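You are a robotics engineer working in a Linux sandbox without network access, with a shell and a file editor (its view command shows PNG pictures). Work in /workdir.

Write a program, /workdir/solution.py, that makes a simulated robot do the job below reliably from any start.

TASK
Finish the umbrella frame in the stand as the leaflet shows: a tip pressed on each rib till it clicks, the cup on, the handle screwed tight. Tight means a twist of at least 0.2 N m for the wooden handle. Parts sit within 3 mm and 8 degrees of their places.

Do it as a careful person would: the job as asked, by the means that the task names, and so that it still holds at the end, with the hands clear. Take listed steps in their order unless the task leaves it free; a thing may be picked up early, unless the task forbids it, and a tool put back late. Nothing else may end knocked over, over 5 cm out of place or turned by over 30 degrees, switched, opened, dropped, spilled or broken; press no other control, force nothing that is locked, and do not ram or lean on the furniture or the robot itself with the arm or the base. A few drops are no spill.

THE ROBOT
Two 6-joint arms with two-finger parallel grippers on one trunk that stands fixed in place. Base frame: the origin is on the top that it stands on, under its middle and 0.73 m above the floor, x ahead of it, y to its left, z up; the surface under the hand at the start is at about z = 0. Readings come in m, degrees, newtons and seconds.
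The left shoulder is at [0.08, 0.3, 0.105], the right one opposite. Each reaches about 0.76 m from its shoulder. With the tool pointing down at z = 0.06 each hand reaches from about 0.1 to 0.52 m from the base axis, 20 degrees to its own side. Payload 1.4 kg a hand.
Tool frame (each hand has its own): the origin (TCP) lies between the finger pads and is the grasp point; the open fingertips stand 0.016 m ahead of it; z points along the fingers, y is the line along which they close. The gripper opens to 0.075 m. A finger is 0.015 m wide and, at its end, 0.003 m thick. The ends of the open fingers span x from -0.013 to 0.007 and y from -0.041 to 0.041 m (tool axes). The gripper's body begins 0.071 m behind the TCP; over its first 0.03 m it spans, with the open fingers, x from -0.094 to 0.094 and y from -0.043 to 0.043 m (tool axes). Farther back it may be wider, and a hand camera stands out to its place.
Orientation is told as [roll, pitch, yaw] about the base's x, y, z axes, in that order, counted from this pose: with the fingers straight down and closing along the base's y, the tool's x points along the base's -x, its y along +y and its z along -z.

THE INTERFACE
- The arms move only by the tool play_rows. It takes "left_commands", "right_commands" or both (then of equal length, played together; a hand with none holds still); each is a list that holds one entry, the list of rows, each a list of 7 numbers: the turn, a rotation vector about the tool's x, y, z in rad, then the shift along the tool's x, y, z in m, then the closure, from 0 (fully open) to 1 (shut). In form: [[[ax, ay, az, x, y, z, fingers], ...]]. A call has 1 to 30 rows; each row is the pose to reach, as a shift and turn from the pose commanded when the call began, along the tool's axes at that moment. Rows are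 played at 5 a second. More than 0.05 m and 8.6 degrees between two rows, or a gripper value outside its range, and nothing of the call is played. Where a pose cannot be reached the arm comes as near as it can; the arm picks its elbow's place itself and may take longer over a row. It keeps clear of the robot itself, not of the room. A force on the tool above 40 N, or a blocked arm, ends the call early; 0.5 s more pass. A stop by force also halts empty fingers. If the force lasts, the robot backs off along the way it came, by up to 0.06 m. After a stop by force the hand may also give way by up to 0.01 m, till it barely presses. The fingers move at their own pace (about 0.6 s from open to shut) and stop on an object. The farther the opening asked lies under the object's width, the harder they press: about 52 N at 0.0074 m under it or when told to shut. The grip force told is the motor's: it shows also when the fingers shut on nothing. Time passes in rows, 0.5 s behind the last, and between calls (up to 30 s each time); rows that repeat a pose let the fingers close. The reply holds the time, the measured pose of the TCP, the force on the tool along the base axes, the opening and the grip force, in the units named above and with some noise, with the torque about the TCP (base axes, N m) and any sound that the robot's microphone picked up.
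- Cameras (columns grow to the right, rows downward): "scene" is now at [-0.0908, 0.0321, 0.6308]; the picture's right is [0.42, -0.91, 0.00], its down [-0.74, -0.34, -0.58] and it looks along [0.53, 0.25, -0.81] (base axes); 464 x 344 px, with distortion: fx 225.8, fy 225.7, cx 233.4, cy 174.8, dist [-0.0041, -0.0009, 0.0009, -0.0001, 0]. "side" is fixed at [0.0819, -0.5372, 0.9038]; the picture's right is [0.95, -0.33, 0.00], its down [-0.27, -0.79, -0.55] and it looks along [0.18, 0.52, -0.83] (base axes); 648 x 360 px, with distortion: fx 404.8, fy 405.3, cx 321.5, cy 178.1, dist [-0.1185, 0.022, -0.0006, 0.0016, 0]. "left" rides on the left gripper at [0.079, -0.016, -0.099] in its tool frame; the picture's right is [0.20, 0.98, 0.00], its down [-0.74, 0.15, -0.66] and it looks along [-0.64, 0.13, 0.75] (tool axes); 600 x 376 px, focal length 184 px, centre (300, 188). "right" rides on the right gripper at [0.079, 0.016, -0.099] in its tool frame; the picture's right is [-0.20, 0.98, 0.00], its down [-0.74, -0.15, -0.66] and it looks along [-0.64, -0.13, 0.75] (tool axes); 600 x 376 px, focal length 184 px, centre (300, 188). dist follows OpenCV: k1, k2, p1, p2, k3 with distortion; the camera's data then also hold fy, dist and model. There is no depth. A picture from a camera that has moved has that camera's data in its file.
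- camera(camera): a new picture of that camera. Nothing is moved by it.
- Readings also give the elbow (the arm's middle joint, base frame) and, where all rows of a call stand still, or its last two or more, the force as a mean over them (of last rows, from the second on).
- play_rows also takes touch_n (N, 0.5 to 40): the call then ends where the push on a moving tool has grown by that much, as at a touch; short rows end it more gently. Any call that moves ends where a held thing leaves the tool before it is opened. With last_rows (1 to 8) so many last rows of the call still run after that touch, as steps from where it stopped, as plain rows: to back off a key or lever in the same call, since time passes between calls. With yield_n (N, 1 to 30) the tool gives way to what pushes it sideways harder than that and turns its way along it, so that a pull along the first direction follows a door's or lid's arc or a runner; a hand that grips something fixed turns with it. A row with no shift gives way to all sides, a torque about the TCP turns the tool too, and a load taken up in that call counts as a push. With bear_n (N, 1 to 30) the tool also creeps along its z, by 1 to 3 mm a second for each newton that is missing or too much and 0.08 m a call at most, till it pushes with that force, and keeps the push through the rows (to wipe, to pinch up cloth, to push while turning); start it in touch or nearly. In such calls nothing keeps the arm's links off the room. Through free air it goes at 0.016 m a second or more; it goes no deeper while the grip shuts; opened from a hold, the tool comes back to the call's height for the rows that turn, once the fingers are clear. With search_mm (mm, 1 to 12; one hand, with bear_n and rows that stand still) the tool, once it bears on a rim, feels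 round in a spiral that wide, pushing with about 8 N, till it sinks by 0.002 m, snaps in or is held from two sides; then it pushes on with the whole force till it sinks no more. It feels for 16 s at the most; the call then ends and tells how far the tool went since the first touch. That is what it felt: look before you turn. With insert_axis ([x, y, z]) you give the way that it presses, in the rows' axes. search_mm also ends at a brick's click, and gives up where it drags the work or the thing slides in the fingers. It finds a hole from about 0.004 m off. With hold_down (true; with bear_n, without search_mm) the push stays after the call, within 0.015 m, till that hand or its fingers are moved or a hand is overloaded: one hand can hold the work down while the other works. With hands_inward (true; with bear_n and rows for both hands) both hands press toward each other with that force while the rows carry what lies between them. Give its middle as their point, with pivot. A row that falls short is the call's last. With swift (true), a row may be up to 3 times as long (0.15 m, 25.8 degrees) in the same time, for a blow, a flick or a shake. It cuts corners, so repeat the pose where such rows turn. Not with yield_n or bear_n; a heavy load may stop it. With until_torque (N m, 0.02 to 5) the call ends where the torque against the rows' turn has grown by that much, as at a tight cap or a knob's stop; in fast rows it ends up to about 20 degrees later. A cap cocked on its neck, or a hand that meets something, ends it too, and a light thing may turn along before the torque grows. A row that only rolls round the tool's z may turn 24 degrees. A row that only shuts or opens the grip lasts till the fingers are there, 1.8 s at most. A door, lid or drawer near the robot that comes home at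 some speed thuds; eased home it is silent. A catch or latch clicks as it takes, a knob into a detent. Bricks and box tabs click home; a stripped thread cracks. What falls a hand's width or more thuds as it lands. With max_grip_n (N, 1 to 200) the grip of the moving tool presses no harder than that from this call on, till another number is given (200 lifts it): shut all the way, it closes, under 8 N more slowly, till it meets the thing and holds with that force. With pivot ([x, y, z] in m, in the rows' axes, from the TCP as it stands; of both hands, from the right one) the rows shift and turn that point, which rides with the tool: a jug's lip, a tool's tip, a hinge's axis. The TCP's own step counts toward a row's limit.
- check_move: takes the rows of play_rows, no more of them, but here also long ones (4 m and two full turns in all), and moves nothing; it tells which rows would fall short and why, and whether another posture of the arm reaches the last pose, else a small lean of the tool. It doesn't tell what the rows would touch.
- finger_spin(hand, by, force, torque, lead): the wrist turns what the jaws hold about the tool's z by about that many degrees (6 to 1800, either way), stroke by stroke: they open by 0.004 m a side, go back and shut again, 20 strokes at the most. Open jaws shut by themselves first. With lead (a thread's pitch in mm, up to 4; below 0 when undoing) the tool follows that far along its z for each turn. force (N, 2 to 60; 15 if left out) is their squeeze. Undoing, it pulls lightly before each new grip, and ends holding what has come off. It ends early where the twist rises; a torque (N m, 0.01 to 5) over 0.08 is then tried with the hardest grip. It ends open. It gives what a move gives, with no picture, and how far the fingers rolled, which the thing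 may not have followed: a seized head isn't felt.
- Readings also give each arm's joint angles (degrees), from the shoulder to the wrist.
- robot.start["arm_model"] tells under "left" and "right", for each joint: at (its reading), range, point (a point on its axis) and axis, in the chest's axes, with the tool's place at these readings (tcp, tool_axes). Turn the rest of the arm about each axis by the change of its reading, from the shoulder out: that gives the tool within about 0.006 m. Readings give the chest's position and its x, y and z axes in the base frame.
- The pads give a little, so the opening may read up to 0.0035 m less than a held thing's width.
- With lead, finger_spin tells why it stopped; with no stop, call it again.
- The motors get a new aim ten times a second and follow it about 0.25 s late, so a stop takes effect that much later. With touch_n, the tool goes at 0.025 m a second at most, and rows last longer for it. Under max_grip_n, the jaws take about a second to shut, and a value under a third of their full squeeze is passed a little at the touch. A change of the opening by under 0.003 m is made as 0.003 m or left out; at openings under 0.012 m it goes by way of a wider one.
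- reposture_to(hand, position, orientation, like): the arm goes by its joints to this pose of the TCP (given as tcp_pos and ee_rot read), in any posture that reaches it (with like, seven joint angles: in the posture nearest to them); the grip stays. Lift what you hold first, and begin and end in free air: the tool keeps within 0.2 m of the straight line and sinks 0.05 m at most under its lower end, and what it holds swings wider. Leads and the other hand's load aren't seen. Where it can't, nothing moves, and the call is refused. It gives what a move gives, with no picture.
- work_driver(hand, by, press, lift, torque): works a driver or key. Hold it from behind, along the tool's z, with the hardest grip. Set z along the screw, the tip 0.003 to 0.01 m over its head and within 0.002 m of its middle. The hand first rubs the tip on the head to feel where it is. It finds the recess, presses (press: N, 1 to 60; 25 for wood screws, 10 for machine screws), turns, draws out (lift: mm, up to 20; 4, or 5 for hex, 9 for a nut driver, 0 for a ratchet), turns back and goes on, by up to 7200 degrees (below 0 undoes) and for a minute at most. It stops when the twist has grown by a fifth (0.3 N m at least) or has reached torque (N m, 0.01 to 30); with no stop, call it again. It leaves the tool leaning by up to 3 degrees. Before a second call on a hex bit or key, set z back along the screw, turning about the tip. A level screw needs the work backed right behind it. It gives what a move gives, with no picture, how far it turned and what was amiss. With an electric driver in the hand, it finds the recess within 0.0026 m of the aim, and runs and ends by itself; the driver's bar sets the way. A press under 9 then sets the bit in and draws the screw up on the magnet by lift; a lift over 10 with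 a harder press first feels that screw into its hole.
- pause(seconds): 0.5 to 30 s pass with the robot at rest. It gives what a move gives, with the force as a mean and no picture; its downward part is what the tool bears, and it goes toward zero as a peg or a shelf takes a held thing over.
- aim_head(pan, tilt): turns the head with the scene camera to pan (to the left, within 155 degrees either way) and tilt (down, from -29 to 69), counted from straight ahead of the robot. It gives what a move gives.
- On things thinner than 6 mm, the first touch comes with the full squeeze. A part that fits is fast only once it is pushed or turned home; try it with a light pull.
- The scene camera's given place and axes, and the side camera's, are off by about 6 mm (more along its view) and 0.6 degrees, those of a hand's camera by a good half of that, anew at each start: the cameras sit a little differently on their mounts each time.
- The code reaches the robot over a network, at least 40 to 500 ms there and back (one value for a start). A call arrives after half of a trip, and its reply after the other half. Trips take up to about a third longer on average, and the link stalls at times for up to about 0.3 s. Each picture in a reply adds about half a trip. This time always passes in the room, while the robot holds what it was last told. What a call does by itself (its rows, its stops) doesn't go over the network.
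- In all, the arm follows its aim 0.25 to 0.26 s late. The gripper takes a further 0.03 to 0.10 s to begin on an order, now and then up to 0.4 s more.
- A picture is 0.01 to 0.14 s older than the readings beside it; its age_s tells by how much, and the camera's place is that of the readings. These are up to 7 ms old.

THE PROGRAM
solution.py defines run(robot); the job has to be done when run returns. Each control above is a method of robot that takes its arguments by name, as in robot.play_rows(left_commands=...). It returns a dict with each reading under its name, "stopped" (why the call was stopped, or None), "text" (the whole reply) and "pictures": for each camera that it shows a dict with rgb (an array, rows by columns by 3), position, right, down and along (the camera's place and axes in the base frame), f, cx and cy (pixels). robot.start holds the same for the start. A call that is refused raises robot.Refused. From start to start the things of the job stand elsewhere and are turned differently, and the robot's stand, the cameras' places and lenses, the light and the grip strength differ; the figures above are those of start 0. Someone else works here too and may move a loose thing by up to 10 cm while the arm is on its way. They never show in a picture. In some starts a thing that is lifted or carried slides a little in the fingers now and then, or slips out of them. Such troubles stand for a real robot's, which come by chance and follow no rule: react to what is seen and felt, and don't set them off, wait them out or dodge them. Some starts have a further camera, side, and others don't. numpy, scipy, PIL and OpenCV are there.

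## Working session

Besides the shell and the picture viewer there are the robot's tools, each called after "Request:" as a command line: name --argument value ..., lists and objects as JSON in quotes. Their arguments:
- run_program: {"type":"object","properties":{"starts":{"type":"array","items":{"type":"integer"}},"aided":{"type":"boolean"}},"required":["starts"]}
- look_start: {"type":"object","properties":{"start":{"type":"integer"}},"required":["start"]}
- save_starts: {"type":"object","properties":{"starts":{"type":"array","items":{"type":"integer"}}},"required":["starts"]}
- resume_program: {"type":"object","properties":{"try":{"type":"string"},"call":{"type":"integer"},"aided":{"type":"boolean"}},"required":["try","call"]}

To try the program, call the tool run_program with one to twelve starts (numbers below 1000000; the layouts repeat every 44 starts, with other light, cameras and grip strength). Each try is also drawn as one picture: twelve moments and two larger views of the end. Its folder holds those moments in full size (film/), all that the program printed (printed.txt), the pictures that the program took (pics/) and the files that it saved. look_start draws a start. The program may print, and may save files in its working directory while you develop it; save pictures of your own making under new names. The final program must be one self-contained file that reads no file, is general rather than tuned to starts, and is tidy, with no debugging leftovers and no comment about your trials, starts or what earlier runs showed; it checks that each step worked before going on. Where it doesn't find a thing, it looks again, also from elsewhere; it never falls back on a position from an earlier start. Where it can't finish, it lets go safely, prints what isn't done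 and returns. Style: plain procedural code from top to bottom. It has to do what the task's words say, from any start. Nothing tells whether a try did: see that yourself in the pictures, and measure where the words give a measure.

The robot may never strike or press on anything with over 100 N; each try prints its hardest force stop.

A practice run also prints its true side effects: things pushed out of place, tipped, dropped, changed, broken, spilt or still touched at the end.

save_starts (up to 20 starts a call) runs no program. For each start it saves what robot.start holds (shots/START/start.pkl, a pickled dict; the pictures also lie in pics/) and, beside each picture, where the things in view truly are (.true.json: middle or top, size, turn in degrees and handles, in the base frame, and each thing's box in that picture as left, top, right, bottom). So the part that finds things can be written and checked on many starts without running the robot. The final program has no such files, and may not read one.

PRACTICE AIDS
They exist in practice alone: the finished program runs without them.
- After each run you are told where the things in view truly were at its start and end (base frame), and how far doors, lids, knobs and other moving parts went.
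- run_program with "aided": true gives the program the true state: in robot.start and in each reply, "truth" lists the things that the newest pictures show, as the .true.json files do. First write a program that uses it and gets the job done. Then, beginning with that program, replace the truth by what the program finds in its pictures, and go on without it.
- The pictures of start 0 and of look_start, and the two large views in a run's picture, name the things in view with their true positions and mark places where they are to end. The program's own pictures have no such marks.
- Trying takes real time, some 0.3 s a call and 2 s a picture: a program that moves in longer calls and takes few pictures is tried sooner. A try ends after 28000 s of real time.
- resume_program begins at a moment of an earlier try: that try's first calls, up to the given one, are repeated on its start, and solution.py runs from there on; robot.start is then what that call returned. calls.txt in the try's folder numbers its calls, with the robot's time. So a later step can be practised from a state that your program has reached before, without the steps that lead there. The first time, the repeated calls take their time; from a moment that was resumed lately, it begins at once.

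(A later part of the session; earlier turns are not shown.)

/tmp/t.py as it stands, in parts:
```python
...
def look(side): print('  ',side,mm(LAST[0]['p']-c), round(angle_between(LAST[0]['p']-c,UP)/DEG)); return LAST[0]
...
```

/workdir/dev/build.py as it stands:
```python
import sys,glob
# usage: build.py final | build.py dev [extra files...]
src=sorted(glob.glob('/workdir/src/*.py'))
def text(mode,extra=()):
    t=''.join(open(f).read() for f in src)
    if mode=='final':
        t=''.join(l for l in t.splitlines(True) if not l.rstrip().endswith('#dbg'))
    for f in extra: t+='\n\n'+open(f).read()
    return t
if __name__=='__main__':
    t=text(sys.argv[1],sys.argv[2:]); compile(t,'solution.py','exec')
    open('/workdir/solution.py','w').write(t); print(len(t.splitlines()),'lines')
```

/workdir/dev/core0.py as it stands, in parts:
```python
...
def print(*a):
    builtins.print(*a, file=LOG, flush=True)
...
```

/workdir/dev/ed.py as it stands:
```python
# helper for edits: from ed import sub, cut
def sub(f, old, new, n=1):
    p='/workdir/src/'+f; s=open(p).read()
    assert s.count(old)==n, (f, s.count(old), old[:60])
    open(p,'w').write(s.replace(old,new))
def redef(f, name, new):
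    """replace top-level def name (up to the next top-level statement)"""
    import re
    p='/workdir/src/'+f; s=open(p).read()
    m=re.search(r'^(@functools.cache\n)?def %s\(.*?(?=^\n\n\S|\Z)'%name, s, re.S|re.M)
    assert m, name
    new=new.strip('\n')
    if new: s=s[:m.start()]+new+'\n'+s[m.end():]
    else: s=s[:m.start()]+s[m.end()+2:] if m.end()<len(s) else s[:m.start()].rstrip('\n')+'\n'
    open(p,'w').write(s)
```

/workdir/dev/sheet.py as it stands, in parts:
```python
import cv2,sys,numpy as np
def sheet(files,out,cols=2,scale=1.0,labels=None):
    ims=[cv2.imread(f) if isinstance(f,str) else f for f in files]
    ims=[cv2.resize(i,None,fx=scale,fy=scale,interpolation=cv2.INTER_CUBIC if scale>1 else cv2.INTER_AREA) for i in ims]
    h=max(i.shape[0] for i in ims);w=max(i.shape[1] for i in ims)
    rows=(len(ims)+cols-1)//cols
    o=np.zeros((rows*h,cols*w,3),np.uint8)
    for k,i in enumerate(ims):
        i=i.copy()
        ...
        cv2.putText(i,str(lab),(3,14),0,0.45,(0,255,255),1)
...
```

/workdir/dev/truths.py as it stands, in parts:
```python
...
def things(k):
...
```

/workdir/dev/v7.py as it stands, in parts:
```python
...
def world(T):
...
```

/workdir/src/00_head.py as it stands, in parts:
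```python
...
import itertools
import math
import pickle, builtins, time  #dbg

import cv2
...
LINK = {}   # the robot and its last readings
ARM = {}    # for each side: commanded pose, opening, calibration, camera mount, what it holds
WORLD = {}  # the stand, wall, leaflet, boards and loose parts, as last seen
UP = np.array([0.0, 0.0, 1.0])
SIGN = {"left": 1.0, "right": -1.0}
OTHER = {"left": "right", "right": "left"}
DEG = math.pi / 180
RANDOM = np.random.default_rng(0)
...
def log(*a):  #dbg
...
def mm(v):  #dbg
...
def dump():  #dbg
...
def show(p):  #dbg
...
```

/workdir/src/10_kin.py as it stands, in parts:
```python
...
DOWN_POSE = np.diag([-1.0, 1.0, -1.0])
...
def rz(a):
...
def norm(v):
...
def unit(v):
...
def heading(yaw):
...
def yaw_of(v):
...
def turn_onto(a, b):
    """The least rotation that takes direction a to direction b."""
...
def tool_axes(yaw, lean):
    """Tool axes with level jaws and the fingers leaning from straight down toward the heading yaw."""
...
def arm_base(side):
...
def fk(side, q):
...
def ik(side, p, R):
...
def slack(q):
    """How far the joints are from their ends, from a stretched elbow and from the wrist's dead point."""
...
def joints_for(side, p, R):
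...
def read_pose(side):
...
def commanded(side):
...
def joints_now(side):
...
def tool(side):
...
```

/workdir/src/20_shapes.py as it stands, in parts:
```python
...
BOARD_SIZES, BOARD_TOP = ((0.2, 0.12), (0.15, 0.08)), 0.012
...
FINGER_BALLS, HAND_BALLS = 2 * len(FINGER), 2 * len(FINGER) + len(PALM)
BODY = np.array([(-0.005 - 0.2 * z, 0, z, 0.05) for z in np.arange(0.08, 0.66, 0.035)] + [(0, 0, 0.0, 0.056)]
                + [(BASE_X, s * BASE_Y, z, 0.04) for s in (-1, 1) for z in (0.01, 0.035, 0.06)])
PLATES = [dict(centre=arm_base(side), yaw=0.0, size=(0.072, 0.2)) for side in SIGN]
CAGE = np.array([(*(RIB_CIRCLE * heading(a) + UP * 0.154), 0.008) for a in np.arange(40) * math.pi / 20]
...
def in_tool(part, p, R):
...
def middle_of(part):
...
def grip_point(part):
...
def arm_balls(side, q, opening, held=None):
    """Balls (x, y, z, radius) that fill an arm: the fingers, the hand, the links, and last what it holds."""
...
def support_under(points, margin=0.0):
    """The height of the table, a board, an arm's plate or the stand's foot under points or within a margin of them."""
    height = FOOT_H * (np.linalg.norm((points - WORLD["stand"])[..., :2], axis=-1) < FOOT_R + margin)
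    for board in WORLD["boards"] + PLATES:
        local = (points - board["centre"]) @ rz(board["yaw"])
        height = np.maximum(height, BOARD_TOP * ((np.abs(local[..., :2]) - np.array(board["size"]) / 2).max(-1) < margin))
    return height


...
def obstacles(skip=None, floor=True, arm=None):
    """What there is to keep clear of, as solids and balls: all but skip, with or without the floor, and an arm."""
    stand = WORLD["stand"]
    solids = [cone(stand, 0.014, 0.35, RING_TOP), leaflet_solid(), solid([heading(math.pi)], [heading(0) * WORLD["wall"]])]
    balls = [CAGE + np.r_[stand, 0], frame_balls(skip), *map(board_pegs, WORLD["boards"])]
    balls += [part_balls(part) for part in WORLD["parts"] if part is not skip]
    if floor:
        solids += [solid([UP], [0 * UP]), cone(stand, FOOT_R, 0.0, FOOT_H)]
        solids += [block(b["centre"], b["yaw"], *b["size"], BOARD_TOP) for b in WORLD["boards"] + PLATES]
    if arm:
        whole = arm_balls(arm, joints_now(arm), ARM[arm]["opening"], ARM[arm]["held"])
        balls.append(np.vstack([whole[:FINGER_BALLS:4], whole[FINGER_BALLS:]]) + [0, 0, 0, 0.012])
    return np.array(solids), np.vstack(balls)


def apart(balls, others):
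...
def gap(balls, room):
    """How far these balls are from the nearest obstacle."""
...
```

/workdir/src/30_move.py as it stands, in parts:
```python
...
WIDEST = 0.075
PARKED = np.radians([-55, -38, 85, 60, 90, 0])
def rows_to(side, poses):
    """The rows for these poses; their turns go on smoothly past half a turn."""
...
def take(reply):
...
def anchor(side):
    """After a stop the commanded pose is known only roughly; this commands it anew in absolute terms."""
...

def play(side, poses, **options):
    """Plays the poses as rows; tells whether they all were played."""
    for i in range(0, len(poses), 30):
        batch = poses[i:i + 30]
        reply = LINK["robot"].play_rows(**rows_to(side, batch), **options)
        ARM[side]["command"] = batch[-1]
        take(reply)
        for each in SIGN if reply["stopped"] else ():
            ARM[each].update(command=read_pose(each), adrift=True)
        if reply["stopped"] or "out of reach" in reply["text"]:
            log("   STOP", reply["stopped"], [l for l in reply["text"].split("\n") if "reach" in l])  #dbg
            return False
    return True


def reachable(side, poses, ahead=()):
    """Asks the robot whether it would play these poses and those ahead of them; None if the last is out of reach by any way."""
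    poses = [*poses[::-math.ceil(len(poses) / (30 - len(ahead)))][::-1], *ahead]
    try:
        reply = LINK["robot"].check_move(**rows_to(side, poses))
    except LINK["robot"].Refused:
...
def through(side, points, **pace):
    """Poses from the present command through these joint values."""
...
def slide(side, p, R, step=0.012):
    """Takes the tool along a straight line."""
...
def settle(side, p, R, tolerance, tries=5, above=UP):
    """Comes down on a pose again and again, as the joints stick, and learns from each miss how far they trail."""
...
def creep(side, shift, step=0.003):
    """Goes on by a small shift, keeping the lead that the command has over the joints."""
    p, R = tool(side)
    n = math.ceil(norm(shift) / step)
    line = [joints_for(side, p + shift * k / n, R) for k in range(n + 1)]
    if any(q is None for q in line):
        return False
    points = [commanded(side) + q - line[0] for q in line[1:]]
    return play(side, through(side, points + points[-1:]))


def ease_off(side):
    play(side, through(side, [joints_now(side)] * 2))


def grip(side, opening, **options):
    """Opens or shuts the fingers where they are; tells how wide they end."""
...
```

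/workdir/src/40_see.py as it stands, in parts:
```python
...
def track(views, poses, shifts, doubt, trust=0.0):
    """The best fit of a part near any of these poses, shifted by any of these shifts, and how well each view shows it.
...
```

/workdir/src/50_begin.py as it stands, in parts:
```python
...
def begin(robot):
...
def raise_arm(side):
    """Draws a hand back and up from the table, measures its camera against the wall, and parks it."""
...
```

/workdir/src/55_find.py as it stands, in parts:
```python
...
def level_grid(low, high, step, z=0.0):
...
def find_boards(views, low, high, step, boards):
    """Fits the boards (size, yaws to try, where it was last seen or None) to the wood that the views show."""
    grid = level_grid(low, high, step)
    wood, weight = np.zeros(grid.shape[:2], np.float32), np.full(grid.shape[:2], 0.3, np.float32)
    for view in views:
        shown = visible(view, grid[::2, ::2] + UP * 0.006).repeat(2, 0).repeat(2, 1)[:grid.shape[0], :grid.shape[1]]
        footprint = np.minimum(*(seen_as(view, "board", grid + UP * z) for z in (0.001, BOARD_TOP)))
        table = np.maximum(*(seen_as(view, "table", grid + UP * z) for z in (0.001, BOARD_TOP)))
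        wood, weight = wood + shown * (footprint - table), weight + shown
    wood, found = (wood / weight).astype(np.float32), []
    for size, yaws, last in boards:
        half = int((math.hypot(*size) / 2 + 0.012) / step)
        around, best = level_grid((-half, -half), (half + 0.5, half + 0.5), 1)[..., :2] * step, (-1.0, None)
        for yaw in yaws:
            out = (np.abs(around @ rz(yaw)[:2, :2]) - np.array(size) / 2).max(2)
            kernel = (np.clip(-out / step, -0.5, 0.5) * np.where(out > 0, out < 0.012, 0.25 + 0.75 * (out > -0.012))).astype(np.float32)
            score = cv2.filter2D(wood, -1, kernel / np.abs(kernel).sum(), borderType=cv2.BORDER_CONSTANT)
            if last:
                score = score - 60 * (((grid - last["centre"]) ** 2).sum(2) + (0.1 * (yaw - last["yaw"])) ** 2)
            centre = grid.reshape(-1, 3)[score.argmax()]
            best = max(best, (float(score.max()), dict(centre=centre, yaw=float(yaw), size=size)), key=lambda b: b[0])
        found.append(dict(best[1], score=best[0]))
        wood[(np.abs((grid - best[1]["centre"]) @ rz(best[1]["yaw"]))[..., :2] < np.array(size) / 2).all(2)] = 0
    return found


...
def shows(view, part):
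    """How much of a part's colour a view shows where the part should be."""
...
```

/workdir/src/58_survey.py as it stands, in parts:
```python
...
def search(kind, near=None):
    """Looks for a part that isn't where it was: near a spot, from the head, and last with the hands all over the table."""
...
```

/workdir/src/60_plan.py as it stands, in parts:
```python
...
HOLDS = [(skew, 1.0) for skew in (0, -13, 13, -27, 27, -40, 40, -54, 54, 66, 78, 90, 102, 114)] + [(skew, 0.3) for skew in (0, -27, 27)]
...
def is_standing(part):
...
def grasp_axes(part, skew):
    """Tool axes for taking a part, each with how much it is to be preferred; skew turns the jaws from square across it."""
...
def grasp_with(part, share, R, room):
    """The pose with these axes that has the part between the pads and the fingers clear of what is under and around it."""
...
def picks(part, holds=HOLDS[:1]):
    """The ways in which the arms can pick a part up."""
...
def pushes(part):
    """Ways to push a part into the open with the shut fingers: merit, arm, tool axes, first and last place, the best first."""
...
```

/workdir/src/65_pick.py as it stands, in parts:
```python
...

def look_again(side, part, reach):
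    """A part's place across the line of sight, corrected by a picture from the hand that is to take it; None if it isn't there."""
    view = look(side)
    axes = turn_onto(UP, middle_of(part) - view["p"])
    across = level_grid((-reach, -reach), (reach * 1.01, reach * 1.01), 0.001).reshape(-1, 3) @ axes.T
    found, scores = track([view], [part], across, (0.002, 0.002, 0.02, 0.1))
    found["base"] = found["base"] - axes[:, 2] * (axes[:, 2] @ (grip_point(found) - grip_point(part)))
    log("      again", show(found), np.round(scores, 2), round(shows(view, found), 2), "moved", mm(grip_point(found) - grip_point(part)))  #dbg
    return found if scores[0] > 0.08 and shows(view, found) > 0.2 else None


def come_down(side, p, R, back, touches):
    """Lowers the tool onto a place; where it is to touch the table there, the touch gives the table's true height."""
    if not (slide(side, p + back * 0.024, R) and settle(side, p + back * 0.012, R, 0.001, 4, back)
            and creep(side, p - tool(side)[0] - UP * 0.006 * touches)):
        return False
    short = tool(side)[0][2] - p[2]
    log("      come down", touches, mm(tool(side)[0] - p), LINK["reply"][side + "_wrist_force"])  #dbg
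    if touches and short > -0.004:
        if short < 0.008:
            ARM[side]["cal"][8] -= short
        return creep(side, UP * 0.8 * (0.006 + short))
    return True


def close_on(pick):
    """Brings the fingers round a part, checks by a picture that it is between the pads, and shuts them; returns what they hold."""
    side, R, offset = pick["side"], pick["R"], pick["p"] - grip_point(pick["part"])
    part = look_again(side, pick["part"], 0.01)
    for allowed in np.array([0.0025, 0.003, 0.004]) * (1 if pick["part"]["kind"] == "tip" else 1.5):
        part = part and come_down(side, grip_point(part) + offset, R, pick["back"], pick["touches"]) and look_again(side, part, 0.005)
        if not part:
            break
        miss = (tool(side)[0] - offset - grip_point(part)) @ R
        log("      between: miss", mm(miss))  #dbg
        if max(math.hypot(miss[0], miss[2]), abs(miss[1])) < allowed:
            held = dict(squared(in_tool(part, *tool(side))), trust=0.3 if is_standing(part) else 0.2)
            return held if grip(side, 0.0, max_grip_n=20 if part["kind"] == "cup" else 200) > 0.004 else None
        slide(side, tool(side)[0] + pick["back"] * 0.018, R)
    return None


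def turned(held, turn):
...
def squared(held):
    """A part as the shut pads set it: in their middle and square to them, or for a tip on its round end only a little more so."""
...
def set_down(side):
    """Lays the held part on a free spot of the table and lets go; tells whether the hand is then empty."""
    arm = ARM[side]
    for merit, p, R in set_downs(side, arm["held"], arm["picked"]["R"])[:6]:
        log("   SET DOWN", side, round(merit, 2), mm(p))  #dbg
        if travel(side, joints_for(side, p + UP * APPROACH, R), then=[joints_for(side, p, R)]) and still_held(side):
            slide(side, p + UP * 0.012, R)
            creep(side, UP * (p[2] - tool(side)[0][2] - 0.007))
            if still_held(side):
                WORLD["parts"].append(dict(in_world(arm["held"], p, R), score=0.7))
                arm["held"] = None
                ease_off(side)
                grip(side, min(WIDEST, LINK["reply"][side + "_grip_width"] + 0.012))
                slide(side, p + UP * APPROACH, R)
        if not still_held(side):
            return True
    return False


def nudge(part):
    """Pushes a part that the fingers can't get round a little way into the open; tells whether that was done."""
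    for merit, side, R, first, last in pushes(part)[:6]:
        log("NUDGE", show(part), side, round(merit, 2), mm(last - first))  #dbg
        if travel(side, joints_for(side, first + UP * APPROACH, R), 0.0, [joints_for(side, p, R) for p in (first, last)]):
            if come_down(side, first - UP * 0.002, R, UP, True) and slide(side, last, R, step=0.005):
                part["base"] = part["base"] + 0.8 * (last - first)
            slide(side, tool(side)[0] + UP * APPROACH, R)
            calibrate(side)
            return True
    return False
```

View /workdir/dev/a.png

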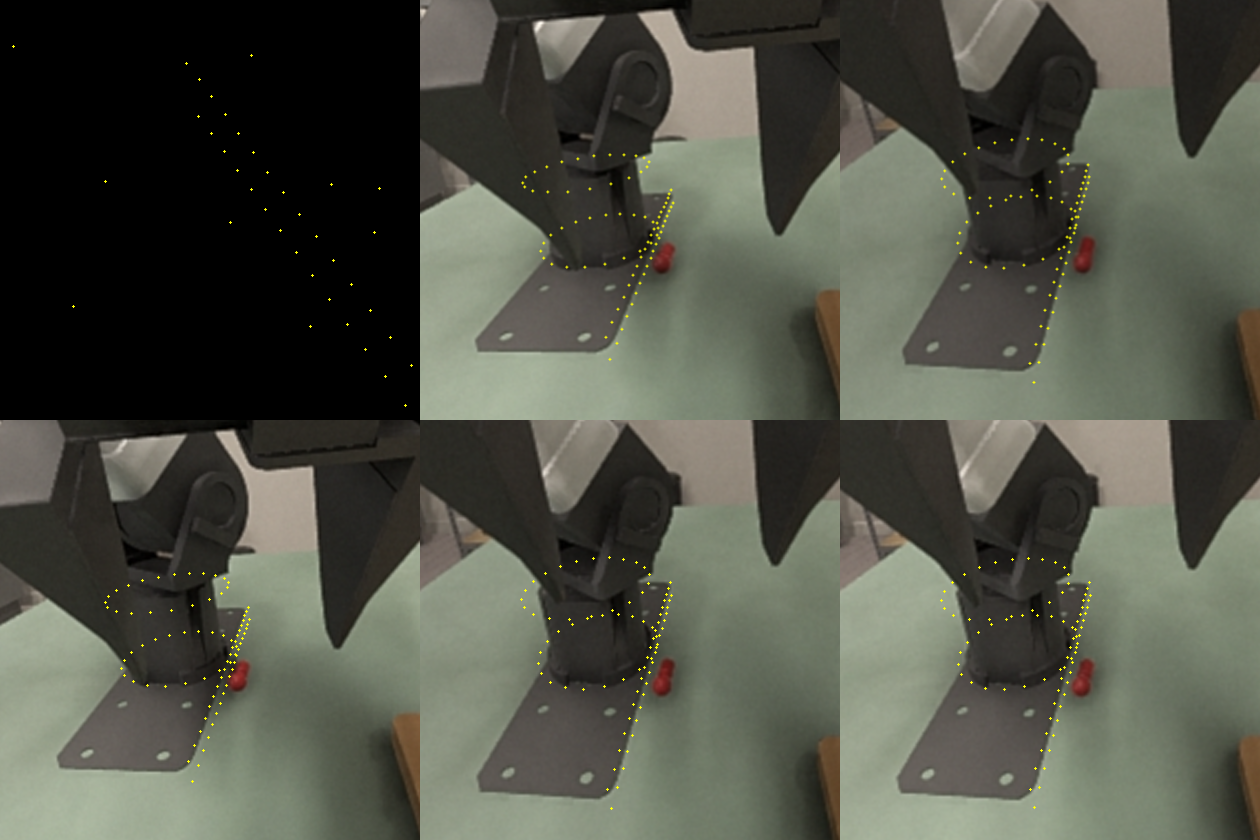

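```bash
cd /workdir && python3 - <<'E'
import sys; sys.path.insert(0,'/workdir/dev')
from ed import sub, redef
sub('00_head.py','import math\n','import math\nimport re\n')
sub('20_shapes.py','yaw=0.0, size=(0.072, 0.2)) for','yaw=0.0, size=(0.072, 0.2), top=0.003) for')
sub('20_shapes.py','height = np.maximum(height, BOARD_TOP * (','height = np.maximum(height, board["top"] * (')
sub('20_shapes.py','*b["size"], BOARD_TOP) for','*b["size"], b["top"]) for')
sub('55_find.py','yaw=float(yaw), size=size)','yaw=float(yaw), size=size, top=BOARD_TOP)')
redef('30_move.py','anchor','''def anchor(side, pose=None):
    """After a stop the commanded pose is known only roughly; this commands it, or another pose, anew in absolute terms."""
    if not ARM[side]["adrift"]:
        return
    p, R = pose or ARM[side]["command"]
    turn = Rotation.from_matrix(R @ DOWN_POSE.T).as_euler("xyz", degrees=True)
    like = np.insert(np.degrees(ik(side, p, R)), 2, 0.0)
    try:
        reply = LINK["robot"].reposture_to(hand=side, position=[*map(float, p)], orientation=[*map(float, turn)], like=[*map(float, like)])
    except LINK["robot"].Refused:
        log("   REFUSED anchor")  #dbg
        return
    ARM[side].update(command=(p, R), adrift=False)
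    take(reply)
''')
redef('30_move.py','play','''def play(side, poses, **options):
    """Plays the poses as rows; tells whether they all were played."""
    for i in range(0, len(poses), 30):
        batch = poses[i:i + 30]
        reply = LINK["robot"].play_rows(**rows_to(side, batch), **options)
        ARM[side]["command"] = batch[-1]
        take(reply)
        short = re.search(r"out of reach.*?row (\\d+)", reply["text"])
        if reply["stopped"] or short: log("   STOP", reply["stopped"], [l for l in reply["text"].split("\\n") if "reach" in l])  #dbg
        if reply["stopped"]:
            for each in SIGN:
                ARM[each].update(command=read_pose(each), adrift=True)
            return False
        if short:
            ARM[side].update(command=batch[int(short[1]) - 1], adrift=True)
            anchor(side, read_pose(side))
            return False
    return True
''')
redef('65_pick.py','look_again','''def look_again(side, part, reach, level=None):
    """A part's place across the line of sight, or on a known level, as the hand that is to take it sees it; None if it isn't there."""
    view = look(side)
    axes = turn_onto(UP, middle_of(part) - view["p"])
    across = level_grid((-reach, -reach), (reach * 1.01, reach * 1.01), 0.001).reshape(-1, 3) @ axes.T
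    found, scores = track([view], [part], across, (0.002, 0.002, 0.02, 0.1))
    sight, clear = unit(grip_point(found) - view["p"]), scores[0] > 0.08 and shows(view, found) > 0.2
    beyond = sight @ (grip_point(found) - grip_point(part)) if level is None or sight[2] > -0.5 else (grip_point(found)[2] - level) / sight[2]
    found["base"] = found["base"] - beyond * sight
    log("      again", show(found), np.round(scores, 2), "moved", mm(grip_point(found) - grip_point(part)))  #dbg
    return found if clear else None
''')
redef('65_pick.py','come_down','''def touch_down(side, height):
    """Lowers the tool to where it should touch, and on in steps that outweigh the joints' friction till it rests; then eases the push."""
    step, push = 0.002 + 0.03 * norm(tool(side)[0] - arm_base(side)) ** 2, 0.0
    for down in (max(tool(side)[0][2] - height, 0.0) + 0.004, step, step, step):
        before = tool(side)[0][2]
        if not creep(side, -UP * down):
            return False
        sunk = before - tool(side)[0][2]
        push += down - sunk
        log("      touch", mm(down), mm(sunk), LINK["reply"][side + "_wrist_force"])  #dbg
        if sunk < 0.25 * down or tool(side)[0][2] < height - 0.012:
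            break
    return creep(side, UP * 0.85 * max(push, 0.001))


def come_down(side, p, R, back, floor=None):
    """Lowers the tool onto a place; where it is to touch the table with its origin at a floor height, that corrects the arm's offsets."""
    if not (slide(side, p + back * 0.024, R) and settle(side, p + back * 0.012, R, 0.001, 4, back)):
        return False
    if floor is None or back[2] < 1:
        if not creep(side, p - tool(side)[0]):
            return False
    if floor is not None:
        if not touch_down(side, p[2]):
            return False
        log("      come down", True, mm(tool(side)[0] - [*p[:2], floor]), LINK["reply"][side + "_wrist_force"])  #dbg
        if tool(side)[0][2] - floor < 0.008:
            ARM[side]["cal"][8] -= tool(side)[0][2] - floor
    return True
''')
redef('65_pick.py','close_on','''def close_on(pick):
    """Brings the fingers round a part, checks by a picture that it is between the pads, and shuts them; returns what they hold."""
    side, R, offset = pick["side"], pick["R"], pick["p"] - grip_point(pick["part"])
    floor, level = (pick["p"][2], grip_point(pick["part"])[2]) if pick["touches"] else (None, None)
    part = look_again(side, pick["part"], 0.01)
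    for allowed in np.array([0.0025, 0.003, 0.004]) * (1 if pick["part"]["kind"] == "tip" else 1.5):
        part = part and come_down(side, grip_point(part) + offset, R, pick["back"], floor) and look_again(side, part, 0.006, level)
        if not part:
            break
        miss = (tool(side)[0] - offset - grip_point(part)) @ R
        log("      between: miss", mm(miss))  #dbg
        if max(math.hypot(miss[0], miss[2]), abs(miss[1])) < allowed:
            held = dict(squared(in_tool(part, *tool(side))), trust=0.3 if is_standing(part) else 0.2)
            return held if grip(side, 0.0, max_grip_n=20 if part["kind"] == "cup" else 200) > 0.004 else None
        slide(side, tool(side)[0] + pick["back"] * 0.018, R)
    return None
''')
sub('65_pick.py','''            creep(side, UP * (p[2] - tool(side)[0][2] - 0.007))
''','''            touch_down(side, p[2])
''')
sub('65_pick.py','''                ease_off(side)
                grip(side, min(WIDEST''','''                grip(side, min(WIDEST''')
sub('65_pick.py','come_down(side, first - UP * 0.002, R, UP, True)','come_down(side, first - UP * 0.002, R, UP, first[2] - 0.002)')
sub('30_move.py','''    n = math.ceil(norm(shift) / step)
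''','''    n = max(math.ceil(norm(shift) / step), 1)
''')
E
cat dev/v10.py
```

```text
# hard spots with all yaws
exec(open('/workdir/dev/v7.py').read().split('if __name__')[0])
cases=[(0,174,170),(1,108,273),(7,272,169),(8,471,171),(10,555,38),(15,626,-1),(30,231,269),(31,364,99),(32,63,43),(25,37,92),(3,376,-211)]
for k,x,y in cases[int(sys.argv[1])::2]:
    world(things(k)); c=np.array([x,y,5])/1000; part=min(WORLD['parts'],key=lambda p:norm(middle_of(p)-c)); out=[]; t0=time.time()
    for yaw in range(0,360,30):
        a=heading(yaw*DEG)*math.cos(0.05)+UP*0.05; part.update(axis=a,base=c-a*0.0135)
        if gap(part_balls(part)+[0,0,0.002,0],obstacles(part))<-0.001: out.append('  x  '); continue
        p=choose([part])
        if p: out.append('%.2f%s'%(p['merit'],'d' if direct_merit(p)>0.2*p['merit'] else ' '))
        else:
            P=pushes(part); out.append('P%-4d'%len(P))
    print(k,' '.join(out),round(time.time()-t0),flush=True)
```

```bash
cd /workdir && sed -n 1,25p dev/v7.py | cut -c1-220; cat > dev/v11.py <<'E'
exec(open('/workdir/dev/v7.py').read().split('if __name__')[0])
world(things(1)); c=np.array([108,273,5])/1000; part=min(WORLD['parts'],key=lambda p:norm(middle_of(p)-c))
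a=heading(-90*DEG)*math.cos(0.05)+UP*0.05; part.update(axis=a,base=c-a*0.0135)
P=picks(part,HOLDS); print(len(P))
for p in sorted(P,key=lambda p:-p['merit'])[:8]: print(p['side'],round(p['merit'],2),p['skew'],mm(p['p']),p['R'][:,2],p['R'][:,0],np.degrees(joints_for(p['side'],p['p'],p['R'])).round())
P=pushes(part); print(len(P))
for m,side,R,first,last in P[:8]: print(side,round(m,2),mm(first),mm(last-first),R[:,2],R[:,0])
E
python3 dev/v11.py
```

```text
exec(open('/workdir/dev/lib.py').read())
D=data(RUNS[0]); 
for s in SIGN: ARM[s]['cal']=np.zeros(12)
def world(T):
    g = lambda n: [t for t in T if t["name"] == n]
    WORLD.update(stand=np.array(g("frame stand")[0]["centre"]) * [1, 1, 0],failed=[],installs={},tipped=set())
    WORLD["wall"] = WORLD["stand"][0] + 0.35
    l = g("tipping leaflet")[0]; yaw = (l["yaw"] + 90) * DEG
    WORLD["leaflet"] = (np.array(l["centre"]) * [1, 1, 0] - heading(yaw) * 0.0965 + heading(yaw + math.pi / 2) * 0.21, yaw)
    WORLD["boards"] = [dict(centre=np.array(t["centre"]) * [1, 1, 0], yaw=(t["yaw"] + 90) * DEG, size=s) for n, s in zip(("tip board", "handle board"), BOARD_SIZES) for t in g(n)]
    WORLD["parts"] = []
    for n, kind in (("red rib tip", "tip"), ("silver tip cup", "cup"), ("wooden handle", "handle")):
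        for t in g(n):
            tilt=t["tilt"]; yaw=(t["yaw"]+180)*DEG
            if kind=='cup' and tilt>5:
                b=min(WORLD['boards'],key=lambda b:norm(b['centre']-t['centre'])); loc=(t['centre']-b['centre'])@rz(b['yaw']); k=np.argmax(np.abs(loc[:2])-np.array(b['size'])/2); yaw=yaw_of(rz(b['yaw'])[:,k]*np.sign(loc[
            a = UP * math.cos(tilt * DEG) + heading(yaw) * math.sin(tilt * DEG)
            WORLD["parts"].append(dict(kind=kind, base=np.array(t["centre"]) - a * SHAPES[kind]["height"] / 2, axis=a,score=0.7))
if __name__=='__main__':
  for k in range(int(sys.argv[1]),int(sys.argv[2])):
    world(things(k)); t0=time.time(); line=[]
    for part in sorted(WORLD['parts'],key=lambda p:(p['kind']!='tip',p['kind'],is_standing(p))):
        WORLD['tipped']=set() if part['kind']=='tip' else set(range(8))
        P=picks(part); P+=picks(part,HOLDS[1:]) if max([0,*map(direct_merit,P)])<0.4 else []; d=max([0,*map(direct_merit,P)]); m=max([0]+[p['merit'] for p in P])
        tag=part['kind'][0].upper() if is_standing(part) else part['kind'][0]Traceback (most recent call last):
  File "/workdir/dev/v11.py", line 4, in <module>
    P=picks(part,HOLDS); print(len(P))
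  File "/workdir/src/60_plan.py", line 57, in picks
    around, room, found = obstacles(part, floor=False), obstacles(part), []
                                                        ~~~~~~~~~^^^^^^
  File "/workdir/src/20_shapes.py", line 168, in obstacles
    solids += [block(b["centre"], b["yaw"], *b["size"], b["top"]) for b in WORLD["boards"] + PLATES]
                                                        ~^^^^^^^
KeyError: 'top'
```

```bash
cd /workdir && sed -i 's/\* DEG, size=s) for n, s/* DEG, size=s, top=BOARD_TOP) for n, s/' dev/v7.py && python3 dev/v11.py
```

```text
0
0
```

```bash
cd /workdir && cat > dev/v12.py <<'E'
exec(open('/workdir/dev/v7.py').read().split('if __name__')[0])
world(things(1)); c=np.array([108,273,5])/1000; part=min(WORLD['parts'],key=lambda p:norm(middle_of(p)-c))
a=heading(-90*DEG)*math.cos(0.05)+UP*0.05; part.update(axis=a,base=c-a*0.0135)
around,room=obstacles(part,floor=False),obstacles(part); out=[]
for skew,share in HOLDS:
  for R,_ in grasp_axes(part,skew):
    g=grasp_with(part,share,R,around)
    for side in SIGN:
        q=joints_for(side,g['p'] if g else grip_point(part),R)
        if slack(q)>0:
            b=arm_balls(side,q,0.02); out.append((min(apart(b[:HAND_BALLS+8],BODY),0.05)+(0.1 if g else 0),side,skew,share,bool(g),round(slack(q)/DEG),mm(apart(b[:FINGER_BALLS],BODY)),mm(apart(b[FINGER_BALLS:HAND_BALLS],BODY)),mm(apart(b[HAND_BALLS:HAND_BALLS+8],BODY)),mm(gap(b[FINGER_BALLS:HAND_BALLS+8],room)),R[:,2].round(2),R[:,0].round(2)))
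for o in sorted(out,key=lambda o:-o[0])[:14]: print(*o[1:])
print([ (mm(b['centre']),b['size']) for b in WORLD['boards']])
E
python3 dev/v12.py
```

```text
left 54 1.0 True 22 11.5 16.1 110.0 56.2 [-0.07  0.05 -1.  ] [-0.81  0.59  0.09]
left 27 1.0 True 22 10.6 17.2 109.8 55.0 [-0.04  0.08 -1.  ] [-0.45  0.89  0.09]
right 54 1.0 True 10 10.5 31.1 88.4 -1.3 [-0.57  0.42 -0.71] [ 0.57 -0.42 -0.71]
left 54 1.0 True 25 10.1 26.0 123.6 38.1 [-0.21  0.15 -0.97] [-0.78  0.57  0.26]
left 40 1.0 True 22 9.9 16.8 109.7 54.7 [-0.06  0.07 -1.  ] [-0.64  0.76  0.09]
left 54 1.0 True 23 9.0 37.2 136.2 18.1 [-0.34  0.25 -0.91] [-0.73  0.53  0.42]
right 54 1.0 True 5 9.0 38.3 95.8 18.1 [-0.34  0.25 -0.91] [-0.73  0.53  0.42]
left 40 1.0 True 25 8.5 26.1 123.0 35.9 [-0.17  0.2  -0.97] [-0.62  0.74  0.26]
left 40 1.0 True 19 9.0 8.2 96.3 61.7 [ 0.06 -0.07 -1.  ] [-0.64  0.76 -0.09]
left 13 1.0 True 23 8.1 18.4 86.6 40.0 [ 0.14  0.3  -0.94] [-0.27  0.93  0.25]
right 40 1.0 True 33 8.0 31.0 89.5 -1.3 [-0.45  0.54 -0.71] [ 0.45 -0.54 -0.71]
left 66 1.0 True 21 7.7 16.2 105.3 55.7 [-0.08 -0.01 -1.  ] [-0.91  0.41  0.07]
left 40 1.0 True 24 7.7 36.8 135.5 16.0 [-0.27  0.32 -0.91] [-0.58  0.69  0.42]
left 13 1.0 True 22 7.5 11.4 107.1 56.2 [-0.02  0.08 -1.  ] [-0.22  0.97  0.09]
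[(array([287., 170.,   0.]), (0.2, 0.12)), (array([ 297., -234.,    0.]), (0.15, 0.08))]
```

```bash
cd /workdir && cat > dev/e6.py <<'E'
def run(robot):
    begin(robot)
    for side in SIGN: raise_arm(side)
    out=[]
    def probe(side, centre, n, phis, tag):
        done=0; ARM[side]["opening"]=0.02
        while done<n:
            phi=RANDOM.uniform(*phis); z=RANDOM.choice([0.012,0.012,0.05])
            R=tool_axes(RANDOM.uniform(-3.14,3.14),RANDOM.uniform(0,0.9))@rz(RANDOM.uniform(-3.14,3.14))
            poses=[(centre+heading(phi)*r+UP*z,R) for r in np.arange(0.16,0.034,-0.005)]
            qs=[ik(side,*pose) for pose in poses]
            ok=[slack(q)>2*DEG for q in qs]
            if not all(ok[:20]): continue
            k=ok.index(False) if False in ok else len(ok)
            poses,qs=poses[:k],qs[:k]
            q0=commanded(side); lead=[fk(side,q0+(qs[0]-q0)*t) for t in (0.25,0.5,0.75)]
            try: r=robot.check_move(**rows_to(side,lead+poses))
            except robot.Refused as e: log(str(e)[:100]); done+=1; continue
            out.append(dict(tag=tag,side=side,qs=qs,other=joints_now(OTHER[side]),text=r["text"])); done+=1
    def go(side,q): play(side,through(side,[q,q]))
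    go("left",ik("left",np.array([0.25,0.25,0.25]),tool_axes(0,0.2)))
    probe("left",arm_base("left"),150,(-1.9,1.2),"own")
    probe("left",0*UP,80,(-0.3,1.9),"trunk")
    go("left",PARKED)
    go("right",ik("right",np.array([0.2,-0.1,0.32]),tool_axes(0.9,0.6)))
    for posture in ([-55,-38,85,60,90,0],[-90,-10,60,60,90,0],[-130,-10,60,60,90,0],[0,-45,85,50,90,0]):
        go("left",np.radians(posture))
        probe("right",arm_base("left"),70,(-1.9,0.6),"other")
    pickle.dump(out,open("probe.pkl","wb"))
    print(len(out))
E
python3 dev/build.py dev dev/e6.py
```

```text
2144 lines
```

Request:
run_program --starts '[2]'

```text
start 2: the program ran to its end; ended at 76 s after 525 calls; force stops 0; side effects: none; picture: runs/036_start2/film.png
truly, at the start (base frame, m): silver tip cup middle [0.25, 0.073, 0.008], turned -88.0 degrees; red rib tip middle [0.473, 0.235, 0.012], turned 90.0 degrees; red rib tip middle [0.522, 0.004, 0.005], turned 172.0 degrees; red rib tip middle [0.362, 0.2, 0.026], turned -90.0 degrees; red rib tip middle [0.362, 0.14, 0.026], turned -90.0 degrees; red rib tip middle [0.412, 0.2, 0.026], turned -90.0 degrees; red rib tip middle [0.412, 0.14, 0.026], turned -90.0 degrees; red rib tip middle [0.411, 0.114, 0.017], turned 150.0 degrees; red rib tip middle [0.214, 0.128, 0.005], turned 175.0 degrees; wooden handle middle [0.466, -0.227, 0.024], turned -49.0 degrees; handle board middle [0.383, -0.218, 0.012], turned -101.0 degrees; tip board middle [0.387, 0.17, 0.01], turned -90.0 degrees; tipping leaflet middle [0.618, -0.314, 0.133], turned -89.0 degrees; frame stand middle [0.387, -0.03, 0.105], turned -90.0 degrees
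truly, at the end (base frame, m): silver tip cup middle [0.25, 0.073, 0.008], turned -88.0 degrees; red rib tip middle [0.473, 0.235, 0.012], turned 90.0 degrees; red rib tip middle [0.522, 0.004, 0.005], turned 172.0 degrees; red rib tip middle [0.362, 0.2, 0.026], turned -90.0 degrees; red rib tip middle [0.362, 0.14, 0.026], turned -90.0 degrees; red rib tip middle [0.411, 0.114, 0.017], turned 150.0 degrees; red rib tip middle [0.214, 0.128, 0.005], turned 175.0 degrees; wooden handle middle [0.466, -0.227, 0.024], turned -49.0 degrees; frame stand middle [0.387, -0.03, 0.105], turned -90.0 degrees; handle board middle [0.383, -0.218, 0.012], turned -101.0 degrees
510
```

```bash
cd /workdir && cat > dev/e7.py <<'E'
exec(open('/workdir/dev/lib.py').read())
import re,collections
for s in SIGN: ARM[s]=dict(cal=np.zeros(12))
O=pickle.load(open('/workdir/runs/036_start2/probe.pkl','rb'))
cases=[]
for o in O:
    m=re.search(r'fall short: row ([\d, ]+) \((.*?);',o['text'])
    rows=[int(x)-4 for x in m.group(1).split(',')] if m else []
    n=len(o['qs']); bad=[r for r in rows if r>=0]
    o['first']=min(bad) if bad else None; o['why']=m.group(2).split(': ')[1] if m else None; o['lead']=any(r<0 for r in rows)
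if __name__=='__main__':
  print(collections.Counter((o['tag'],o['why'],o['lead'],o['first']==0) for o in O))
  for tag in ('own','trunk','other'):
    rows=[]
    for o in O:
        if o['tag']!=tag or not o['first'] or o['lead']: continue
        q=(o['qs'][o['first']]+o['qs'][o['first']-1])/2
        b=arm_balls(o['side'],q,0.02); ob=arm_balls(OTHER[o['side']],o['other'],0.075)
        rows.append([apart(b[:FINGER_BALLS],BODY),apart(b[FINGER_BALLS:HAND_BALLS],BODY),apart(b[HAND_BALLS:HAND_BALLS+8],BODY),apart(b[:HAND_BALLS],b[HAND_BALLS+8:HAND_BALLS+14]),apart(b[:FINGER_BALLS],ob),apart(b[FINGER_BALLS:HAND_BALLS+8],ob)])
    rows=np.array(rows)*1000; k=rows.argmin(1)
    print(tag,len(rows))
    for j in range(6):
        if (k==j).any(): print('  ',['fing-body','palm-body','link-body','hand-own','fing-other','hand-other'][j],(k==j).sum(),np.percentile(rows[k==j,j],[0,10,50,90,100]).round())
E
python3 dev/e7.py
```

```text
Counter({('other', "the arm would meet the robot's body", False, False): 140, ('own', "the arm would meet the robot's body", False, False): 105, ('other', "the arm would meet the robot's body", False, True): 79, ('other', 'the arm would meet the other arm', False, False): 43, ('trunk', "the arm would meet the robot's body", False, False): 42, ('own', "the arm would meet the robot's body", False, True): 41, ('trunk', "the arm would meet the robot's body", False, True): 27, ('other', 'the arm would meet the other arm', False, True): 14, ('trunk', "the arm would meet the robot's body", True, True): 11, ('own', "the arm would meet the robot's body", True, True): 4, ('other', 'the arm would meet the other arm', True, True): 3, ('other', "the arm would meet the robot's body", True, True): 1})
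own 105
   fing-body 2 [17. 23. 47. 71. 77.]
   palm-body 2 [18. 18. 19. 20. 20.]
   link-body 7 [-23. -15.   7.  17.  25.]
   hand-own 94 [-22. -13.   8.  23.  47.]
trunk 42
   fing-body 9 [-32. -22.   4.  30.  32.]
   palm-body 29 [-29. -24.  -8.  16.  28.]
   link-body 4 [-40. -35. -14.  -1.   1.]
other 183
   fing-body 15 [-6.  0. 33. 49. 69.]
   palm-body 32 [-3. 11. 36. 63. 78.]
   link-body 31 [-40. -25.  -2.  35.  47.]
   fing-other 1 [15. 15. 15. 15. 15.]
   hand-other 104 [-24. -14.  15.  47.  68.]
```

```bash
cd /workdir && cat > dev/e8.py <<'E'
a=__import__('sys').argv
exec(open('/workdir/dev/e7.py').read().split("if __name__")[0])
BASEB=BODY[-6:]; TR=BODY[:-6]
def plate_gap(b):
    out=1
    for s in (-1,1):
        d=np.abs(b[:,:3]-[0.06,s*0.3,0])-[0.036,0.1,0.003]; out=min(out,(np.linalg.norm(np.maximum(d,0),axis=1)-b[:,3]).min())
    return out
names=['f-base','p-base','l-base','f-plate','p-plate','f-trunk','p-trunk','l-trunk','h-own','f-oth','h-oth']
def feats(o,q):
    b=arm_balls(o['side'],q,0.02); ob=arm_balls(OTHER[o['side']],o['other'],0.075); F,P,Lk=b[:FINGER_BALLS],b[FINGER_BALLS:HAND_BALLS],b[HAND_BALLS:HAND_BALLS+8]
    return np.array([apart(F,BASEB),apart(P,BASEB),apart(Lk,BASEB),plate_gap(F),plate_gap(np.vstack([P,Lk])),apart(F,TR),apart(P,TR),apart(Lk,TR),apart(b[:HAND_BALLS],b[HAND_BALLS+8:HAND_BALLS+14]),apart(F,ob),apart(np.vstack([P,Lk]),ob)])*1000
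if __name__=='__main__':
  print(names)
  for tag in ('own','trunk','other'):
    n=0
    for o in O:
        if o['tag']!=tag or o['lead'] or o['first'] is None: continue
        b=arm_balls(o['side'],o['qs'][0],0.02)
        if (b[FINGER_BALLS:HAND_BALLS+8,2]-b[FINGER_BALLS:HAND_BALLS+8,3]).min()<0.012: continue
        q=o['qs'][o['first']]; p,R=fk(o['side'],q); n+=1
        if n<=14: print(tag,o['first'],o['why'][-4:],mm(p).round(),feats(o,q).round().astype(int))
    print(n)
E
python3 dev/e8.py
```

```text
['f-base', 'p-base', 'l-base', 'f-plate', 'p-plate', 'f-trunk', 'p-trunk', 'l-trunk', 'h-own', 'f-oth', 'h-oth']
own 8 body [180. 309.  12.] [ 49  36 120  69  81 291 232 192   7 529 337]
own 0 body [219. 317.  12.] [ 32   9  73  45  40 230 211 214   1 478 370]
own 0 body [ 74. 141.  50.] [ 97 101 205  57 122  65  24 -33  50 307 137]
own 2 body [158. 414.  12.] [ 47  29 104  49  67 305 288 156   4 543 305]
own 7 body [184. 287.  50.] [ 56  48 139  83  94 205 188 209   5 424 337]
own 0 body [198. 218.  12.] [ 95  -8 122  77  60 198 180 184 -34 403 323]
own 11 body [100. 397.  50.] [ 58  44 161  28 102 347 266 213 -13 567 351]
own 15 body [140. 270.  12.] [ 31  34 130  33  77 218 140 229   2 459 355]
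own 11 body [160. 332.  12.] [ 44  36 126  49  78 304 231 198   5 543 340]
own 14 body [110. 374.  50.] [ 32  70 177  34 101 320 312 342 -23 554 462]
own 0 body [136. 159.  12.] [ 85  70 140  41  56  59  46  -9  42 325 204]
own 2 body [ 30. 153.  50.] [ 88  84 174  46 107  69  53  26  42 293 182]
own 0 body [ 16. 146.  50.] [102 130 210  53 123  16 -10 -25  66 276 114]
own 5 body [ 43. 166.  12.] [ 67  13 125  22  69  54  45  43 -12 310 220]
130
trunk 0 body [ 99. 126.  12.] [ 78  61 135  51  67  76  59  24  33 327 210]
trunk 12 body [63. 78. 12.] [153 138 200 107 109  29  -4  46 109 276 161]
trunk 9 body [105.  46.  50.] [203 163 196 145 162  16   2  54 102 194  99]
trunk 14 body [39. 81. 50.] [165  91 224 114 122 -20 -27  11  43 216 119]
trunk 0 body [  1. 160.  50.] [ 92  19 160  54  76  40  38  71 -24 284 224]
trunk 0 body [ 79. 139.  12.] [106  34 158  48  64  85  94 152 -10 311 283]
trunk 0 body [ 51. 152.  50.] [ 92  92 187  47 110  80  62  73  50 317 204]
trunk 14 body [90.  8. 50.] [204 145 214 175 141  27  33  77  95 165 114]
trunk 0 body [ 23. 158.  12.] [ 69  52 121  27  64  75  58  18  24 336 217]
trunk 5 body [134. -14.  12.] [223 176 160 162 140  67 -11 106 134 243 201]
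trunk 0 body [ 94. 129.  12.] [116 124 204  52 101  16   7   6  94 288 138]
trunk 19 body [62. 19. 50.] [213 161 216 173 134  -1  -5  69 129 170 120]
trunk 0 body [ 66. 146.  50.] [ 42  29 122  53  79  91  77  53  -8 335 249]
trunk 0 body [-46. 153.  12.] [109  93 160  69  78  23   3 -34  65 299 185]
63
other 4 body [110. 169.  50.] [ 77  78 112  39 111  88  66  45 200  55 -17]
other 5  arm [166. 216.  50.] [ 36  34  92  62  86 151 126  55 202  26 -12]
other 1 body [175. 196.  12.] [ 81  37  93  70  49 167 135  80 207  82  31]
other 0  arm [130. 156.  50.] [ 72  78 127  55  83 102  38   0 223  45 -11]
other 11  arm [137. 228.  50.] [ 38  48  99  44  74 126  90  34 225  37 -21]
other 6  arm [152. 208.  50.] [ 54  54 120  55  91 175  76  64 215  24   2]
other 0 body [210. 245.  50.] [ 21  10  59  52  47 212 150  44 222  13 -37]
other 15 body [138. 266.  50.] [ 27  62 144  43  94 211 149 101 224  13   8]
other 14 body [119. 232.  12.] [ 28  39  98   7  53 146 120  70 230  24   8]
other 0  arm [220. 311.  50.] [ 18  -6  33  36  23 252 182  37 225  10 -47]
other 1 body [ 26. 149.  12.] [ 94  84  99  34  69  64  47  55 217  97  35]
other 10 body [ 64. 190.  12.] [ 24  33  86  -2  46 127  79  90 210  24  14]
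other 7 body [168. 237.  50.] [ 49  59 133  66  74 179 114  63 237  28  25]
other 13 body [131. 237.  12.] [ 37  16  74  22  40 159 112  48 225  42 -10]
238
```

```bash
cd /workdir && cat > dev/e9.py <<'E'
exec(open('/workdir/dev/e8.py').read().split("if __name__=='__main__':\n  print(names)")[0])
for tag in ('own','other'):
    rows=[]
    for o in O:
        if o['tag']!=tag or o['first']==0: continue
        q=o['qs'][(o['first'] or len(o['qs']))-1]; p,R=fk(o['side'],q); d=p-arm_base('left')
        rows.append((round(norm(d[:2])*1000),round(yaw_of(d)/DEG),round(p[2]*1000),(rz(-yaw_of(d))@R[:,2]).round(2),(rz(-yaw_of(d))@R[:,0]).round(2),np.degrees(o['other'][:2]).round(),o['why'] and o['why'][-4:],feats(o,q)[[0,1,8,9,10]].round()))
    for r in sorted(rows,key=lambda r:r[0])[:9]: print(tag,*r)
E
python3 dev/e9.py
```

```text
own 80 57 12 [-0.39  0.58 -0.72] [-0.22  0.7   0.68] [-54. -38.] body [ 22.  44. -11. 554. 464.]
own 80 10 12 [-0.67  0.31 -0.67] [-0.41 -0.91 -0.01] [-54. -38.] body [ 20.  58.  28. 526. 435.]
own 85 -14 12 [-0.3  -0.07 -0.95] [-0.64  0.75  0.15] [-54. -38.] body [ 28.  38.   4. 438. 364.]
own 85 -26 50 [-0.01  0.68 -0.73] [-1.    0.02  0.03] [-54. -38.] body [ 38.  42.   3. 416. 246.]
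own 85 -74 12 [-0.33  0.32 -0.89] [-0.93 -0.27  0.25] [-54. -38.] body [ 34.  42.   0. 361. 204.]
own 85 -47 50 [-0.35  0.7  -0.63] [-0.77 -0.59 -0.23] [-54. -38.] body [ 30.  64.  17. 396. 206.]
own 90 -21 12 [-0.2   0.3  -0.93] [-0.78 -0.62 -0.04] [-54. -38.] body [ 36.  39.   6. 459. 355.]
own 90 -93 50 [-0.64  0.13 -0.76] [-0.42 -0.89  0.2 ] [-54. -38.] body [ 31.  79.  25. 350. 160.]
own 90 -13 50 [-0.21 -0.29 -0.93] [-0.56 -0.75  0.36] [-54. -38.] body [ 33.  53.  10. 491. 373.]
other 55 -47 12 [-0.71 -0.01 -0.7 ] [-0.61 -0.49  0.62] [-89. -10.] body [ -3.  49. 224.  53.  16.]
other 60 -51 12 [-0.64 -0.27 -0.72] [-0.56 -0.47  0.68] [-130.   -9.] body [  1.  50. 196.  61.  13.]
other 60 -30 12 [-0.38  0.49 -0.78] [-0.82 -0.58  0.04] [-130.   -9.] body [  5.  29. 230.  43.  35.]
other 65 -61 12 [-0.77  0.07 -0.63] [-0.49 -0.69  0.52] [-54. -38.] body [  6.  58. 238.  55.  25.]
other 65 -30 50 [-0.61  0.46 -0.64] [-0.77 -0.53  0.35] [-54. -38.]  arm [ 11.  67. 234.  24.   8.]
other 65 -37 12 [-0.52  0.18 -0.83] [-0.84 -0.29  0.46] [-54. -38.]  arm [ 11.  42. 218.  44. -22.]
other 65 -12 50 [-0.33  0.69 -0.64] [-0.94 -0.31  0.14] [-54. -38.]  arm [ 15.  57. 235.  18.   2.]
other 65 -10 12 [-0.4   0.51 -0.76] [-0.82  0.17  0.54] [-89. -10.] body [ 10.  39. 226.  56. -10.]
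other 70 -26 12 [-0.37  0.68 -0.63] [-0.88 -0.48 -0.  ] [-54. -38.]  arm [ 17.  43. 238.  42.  38.]
```

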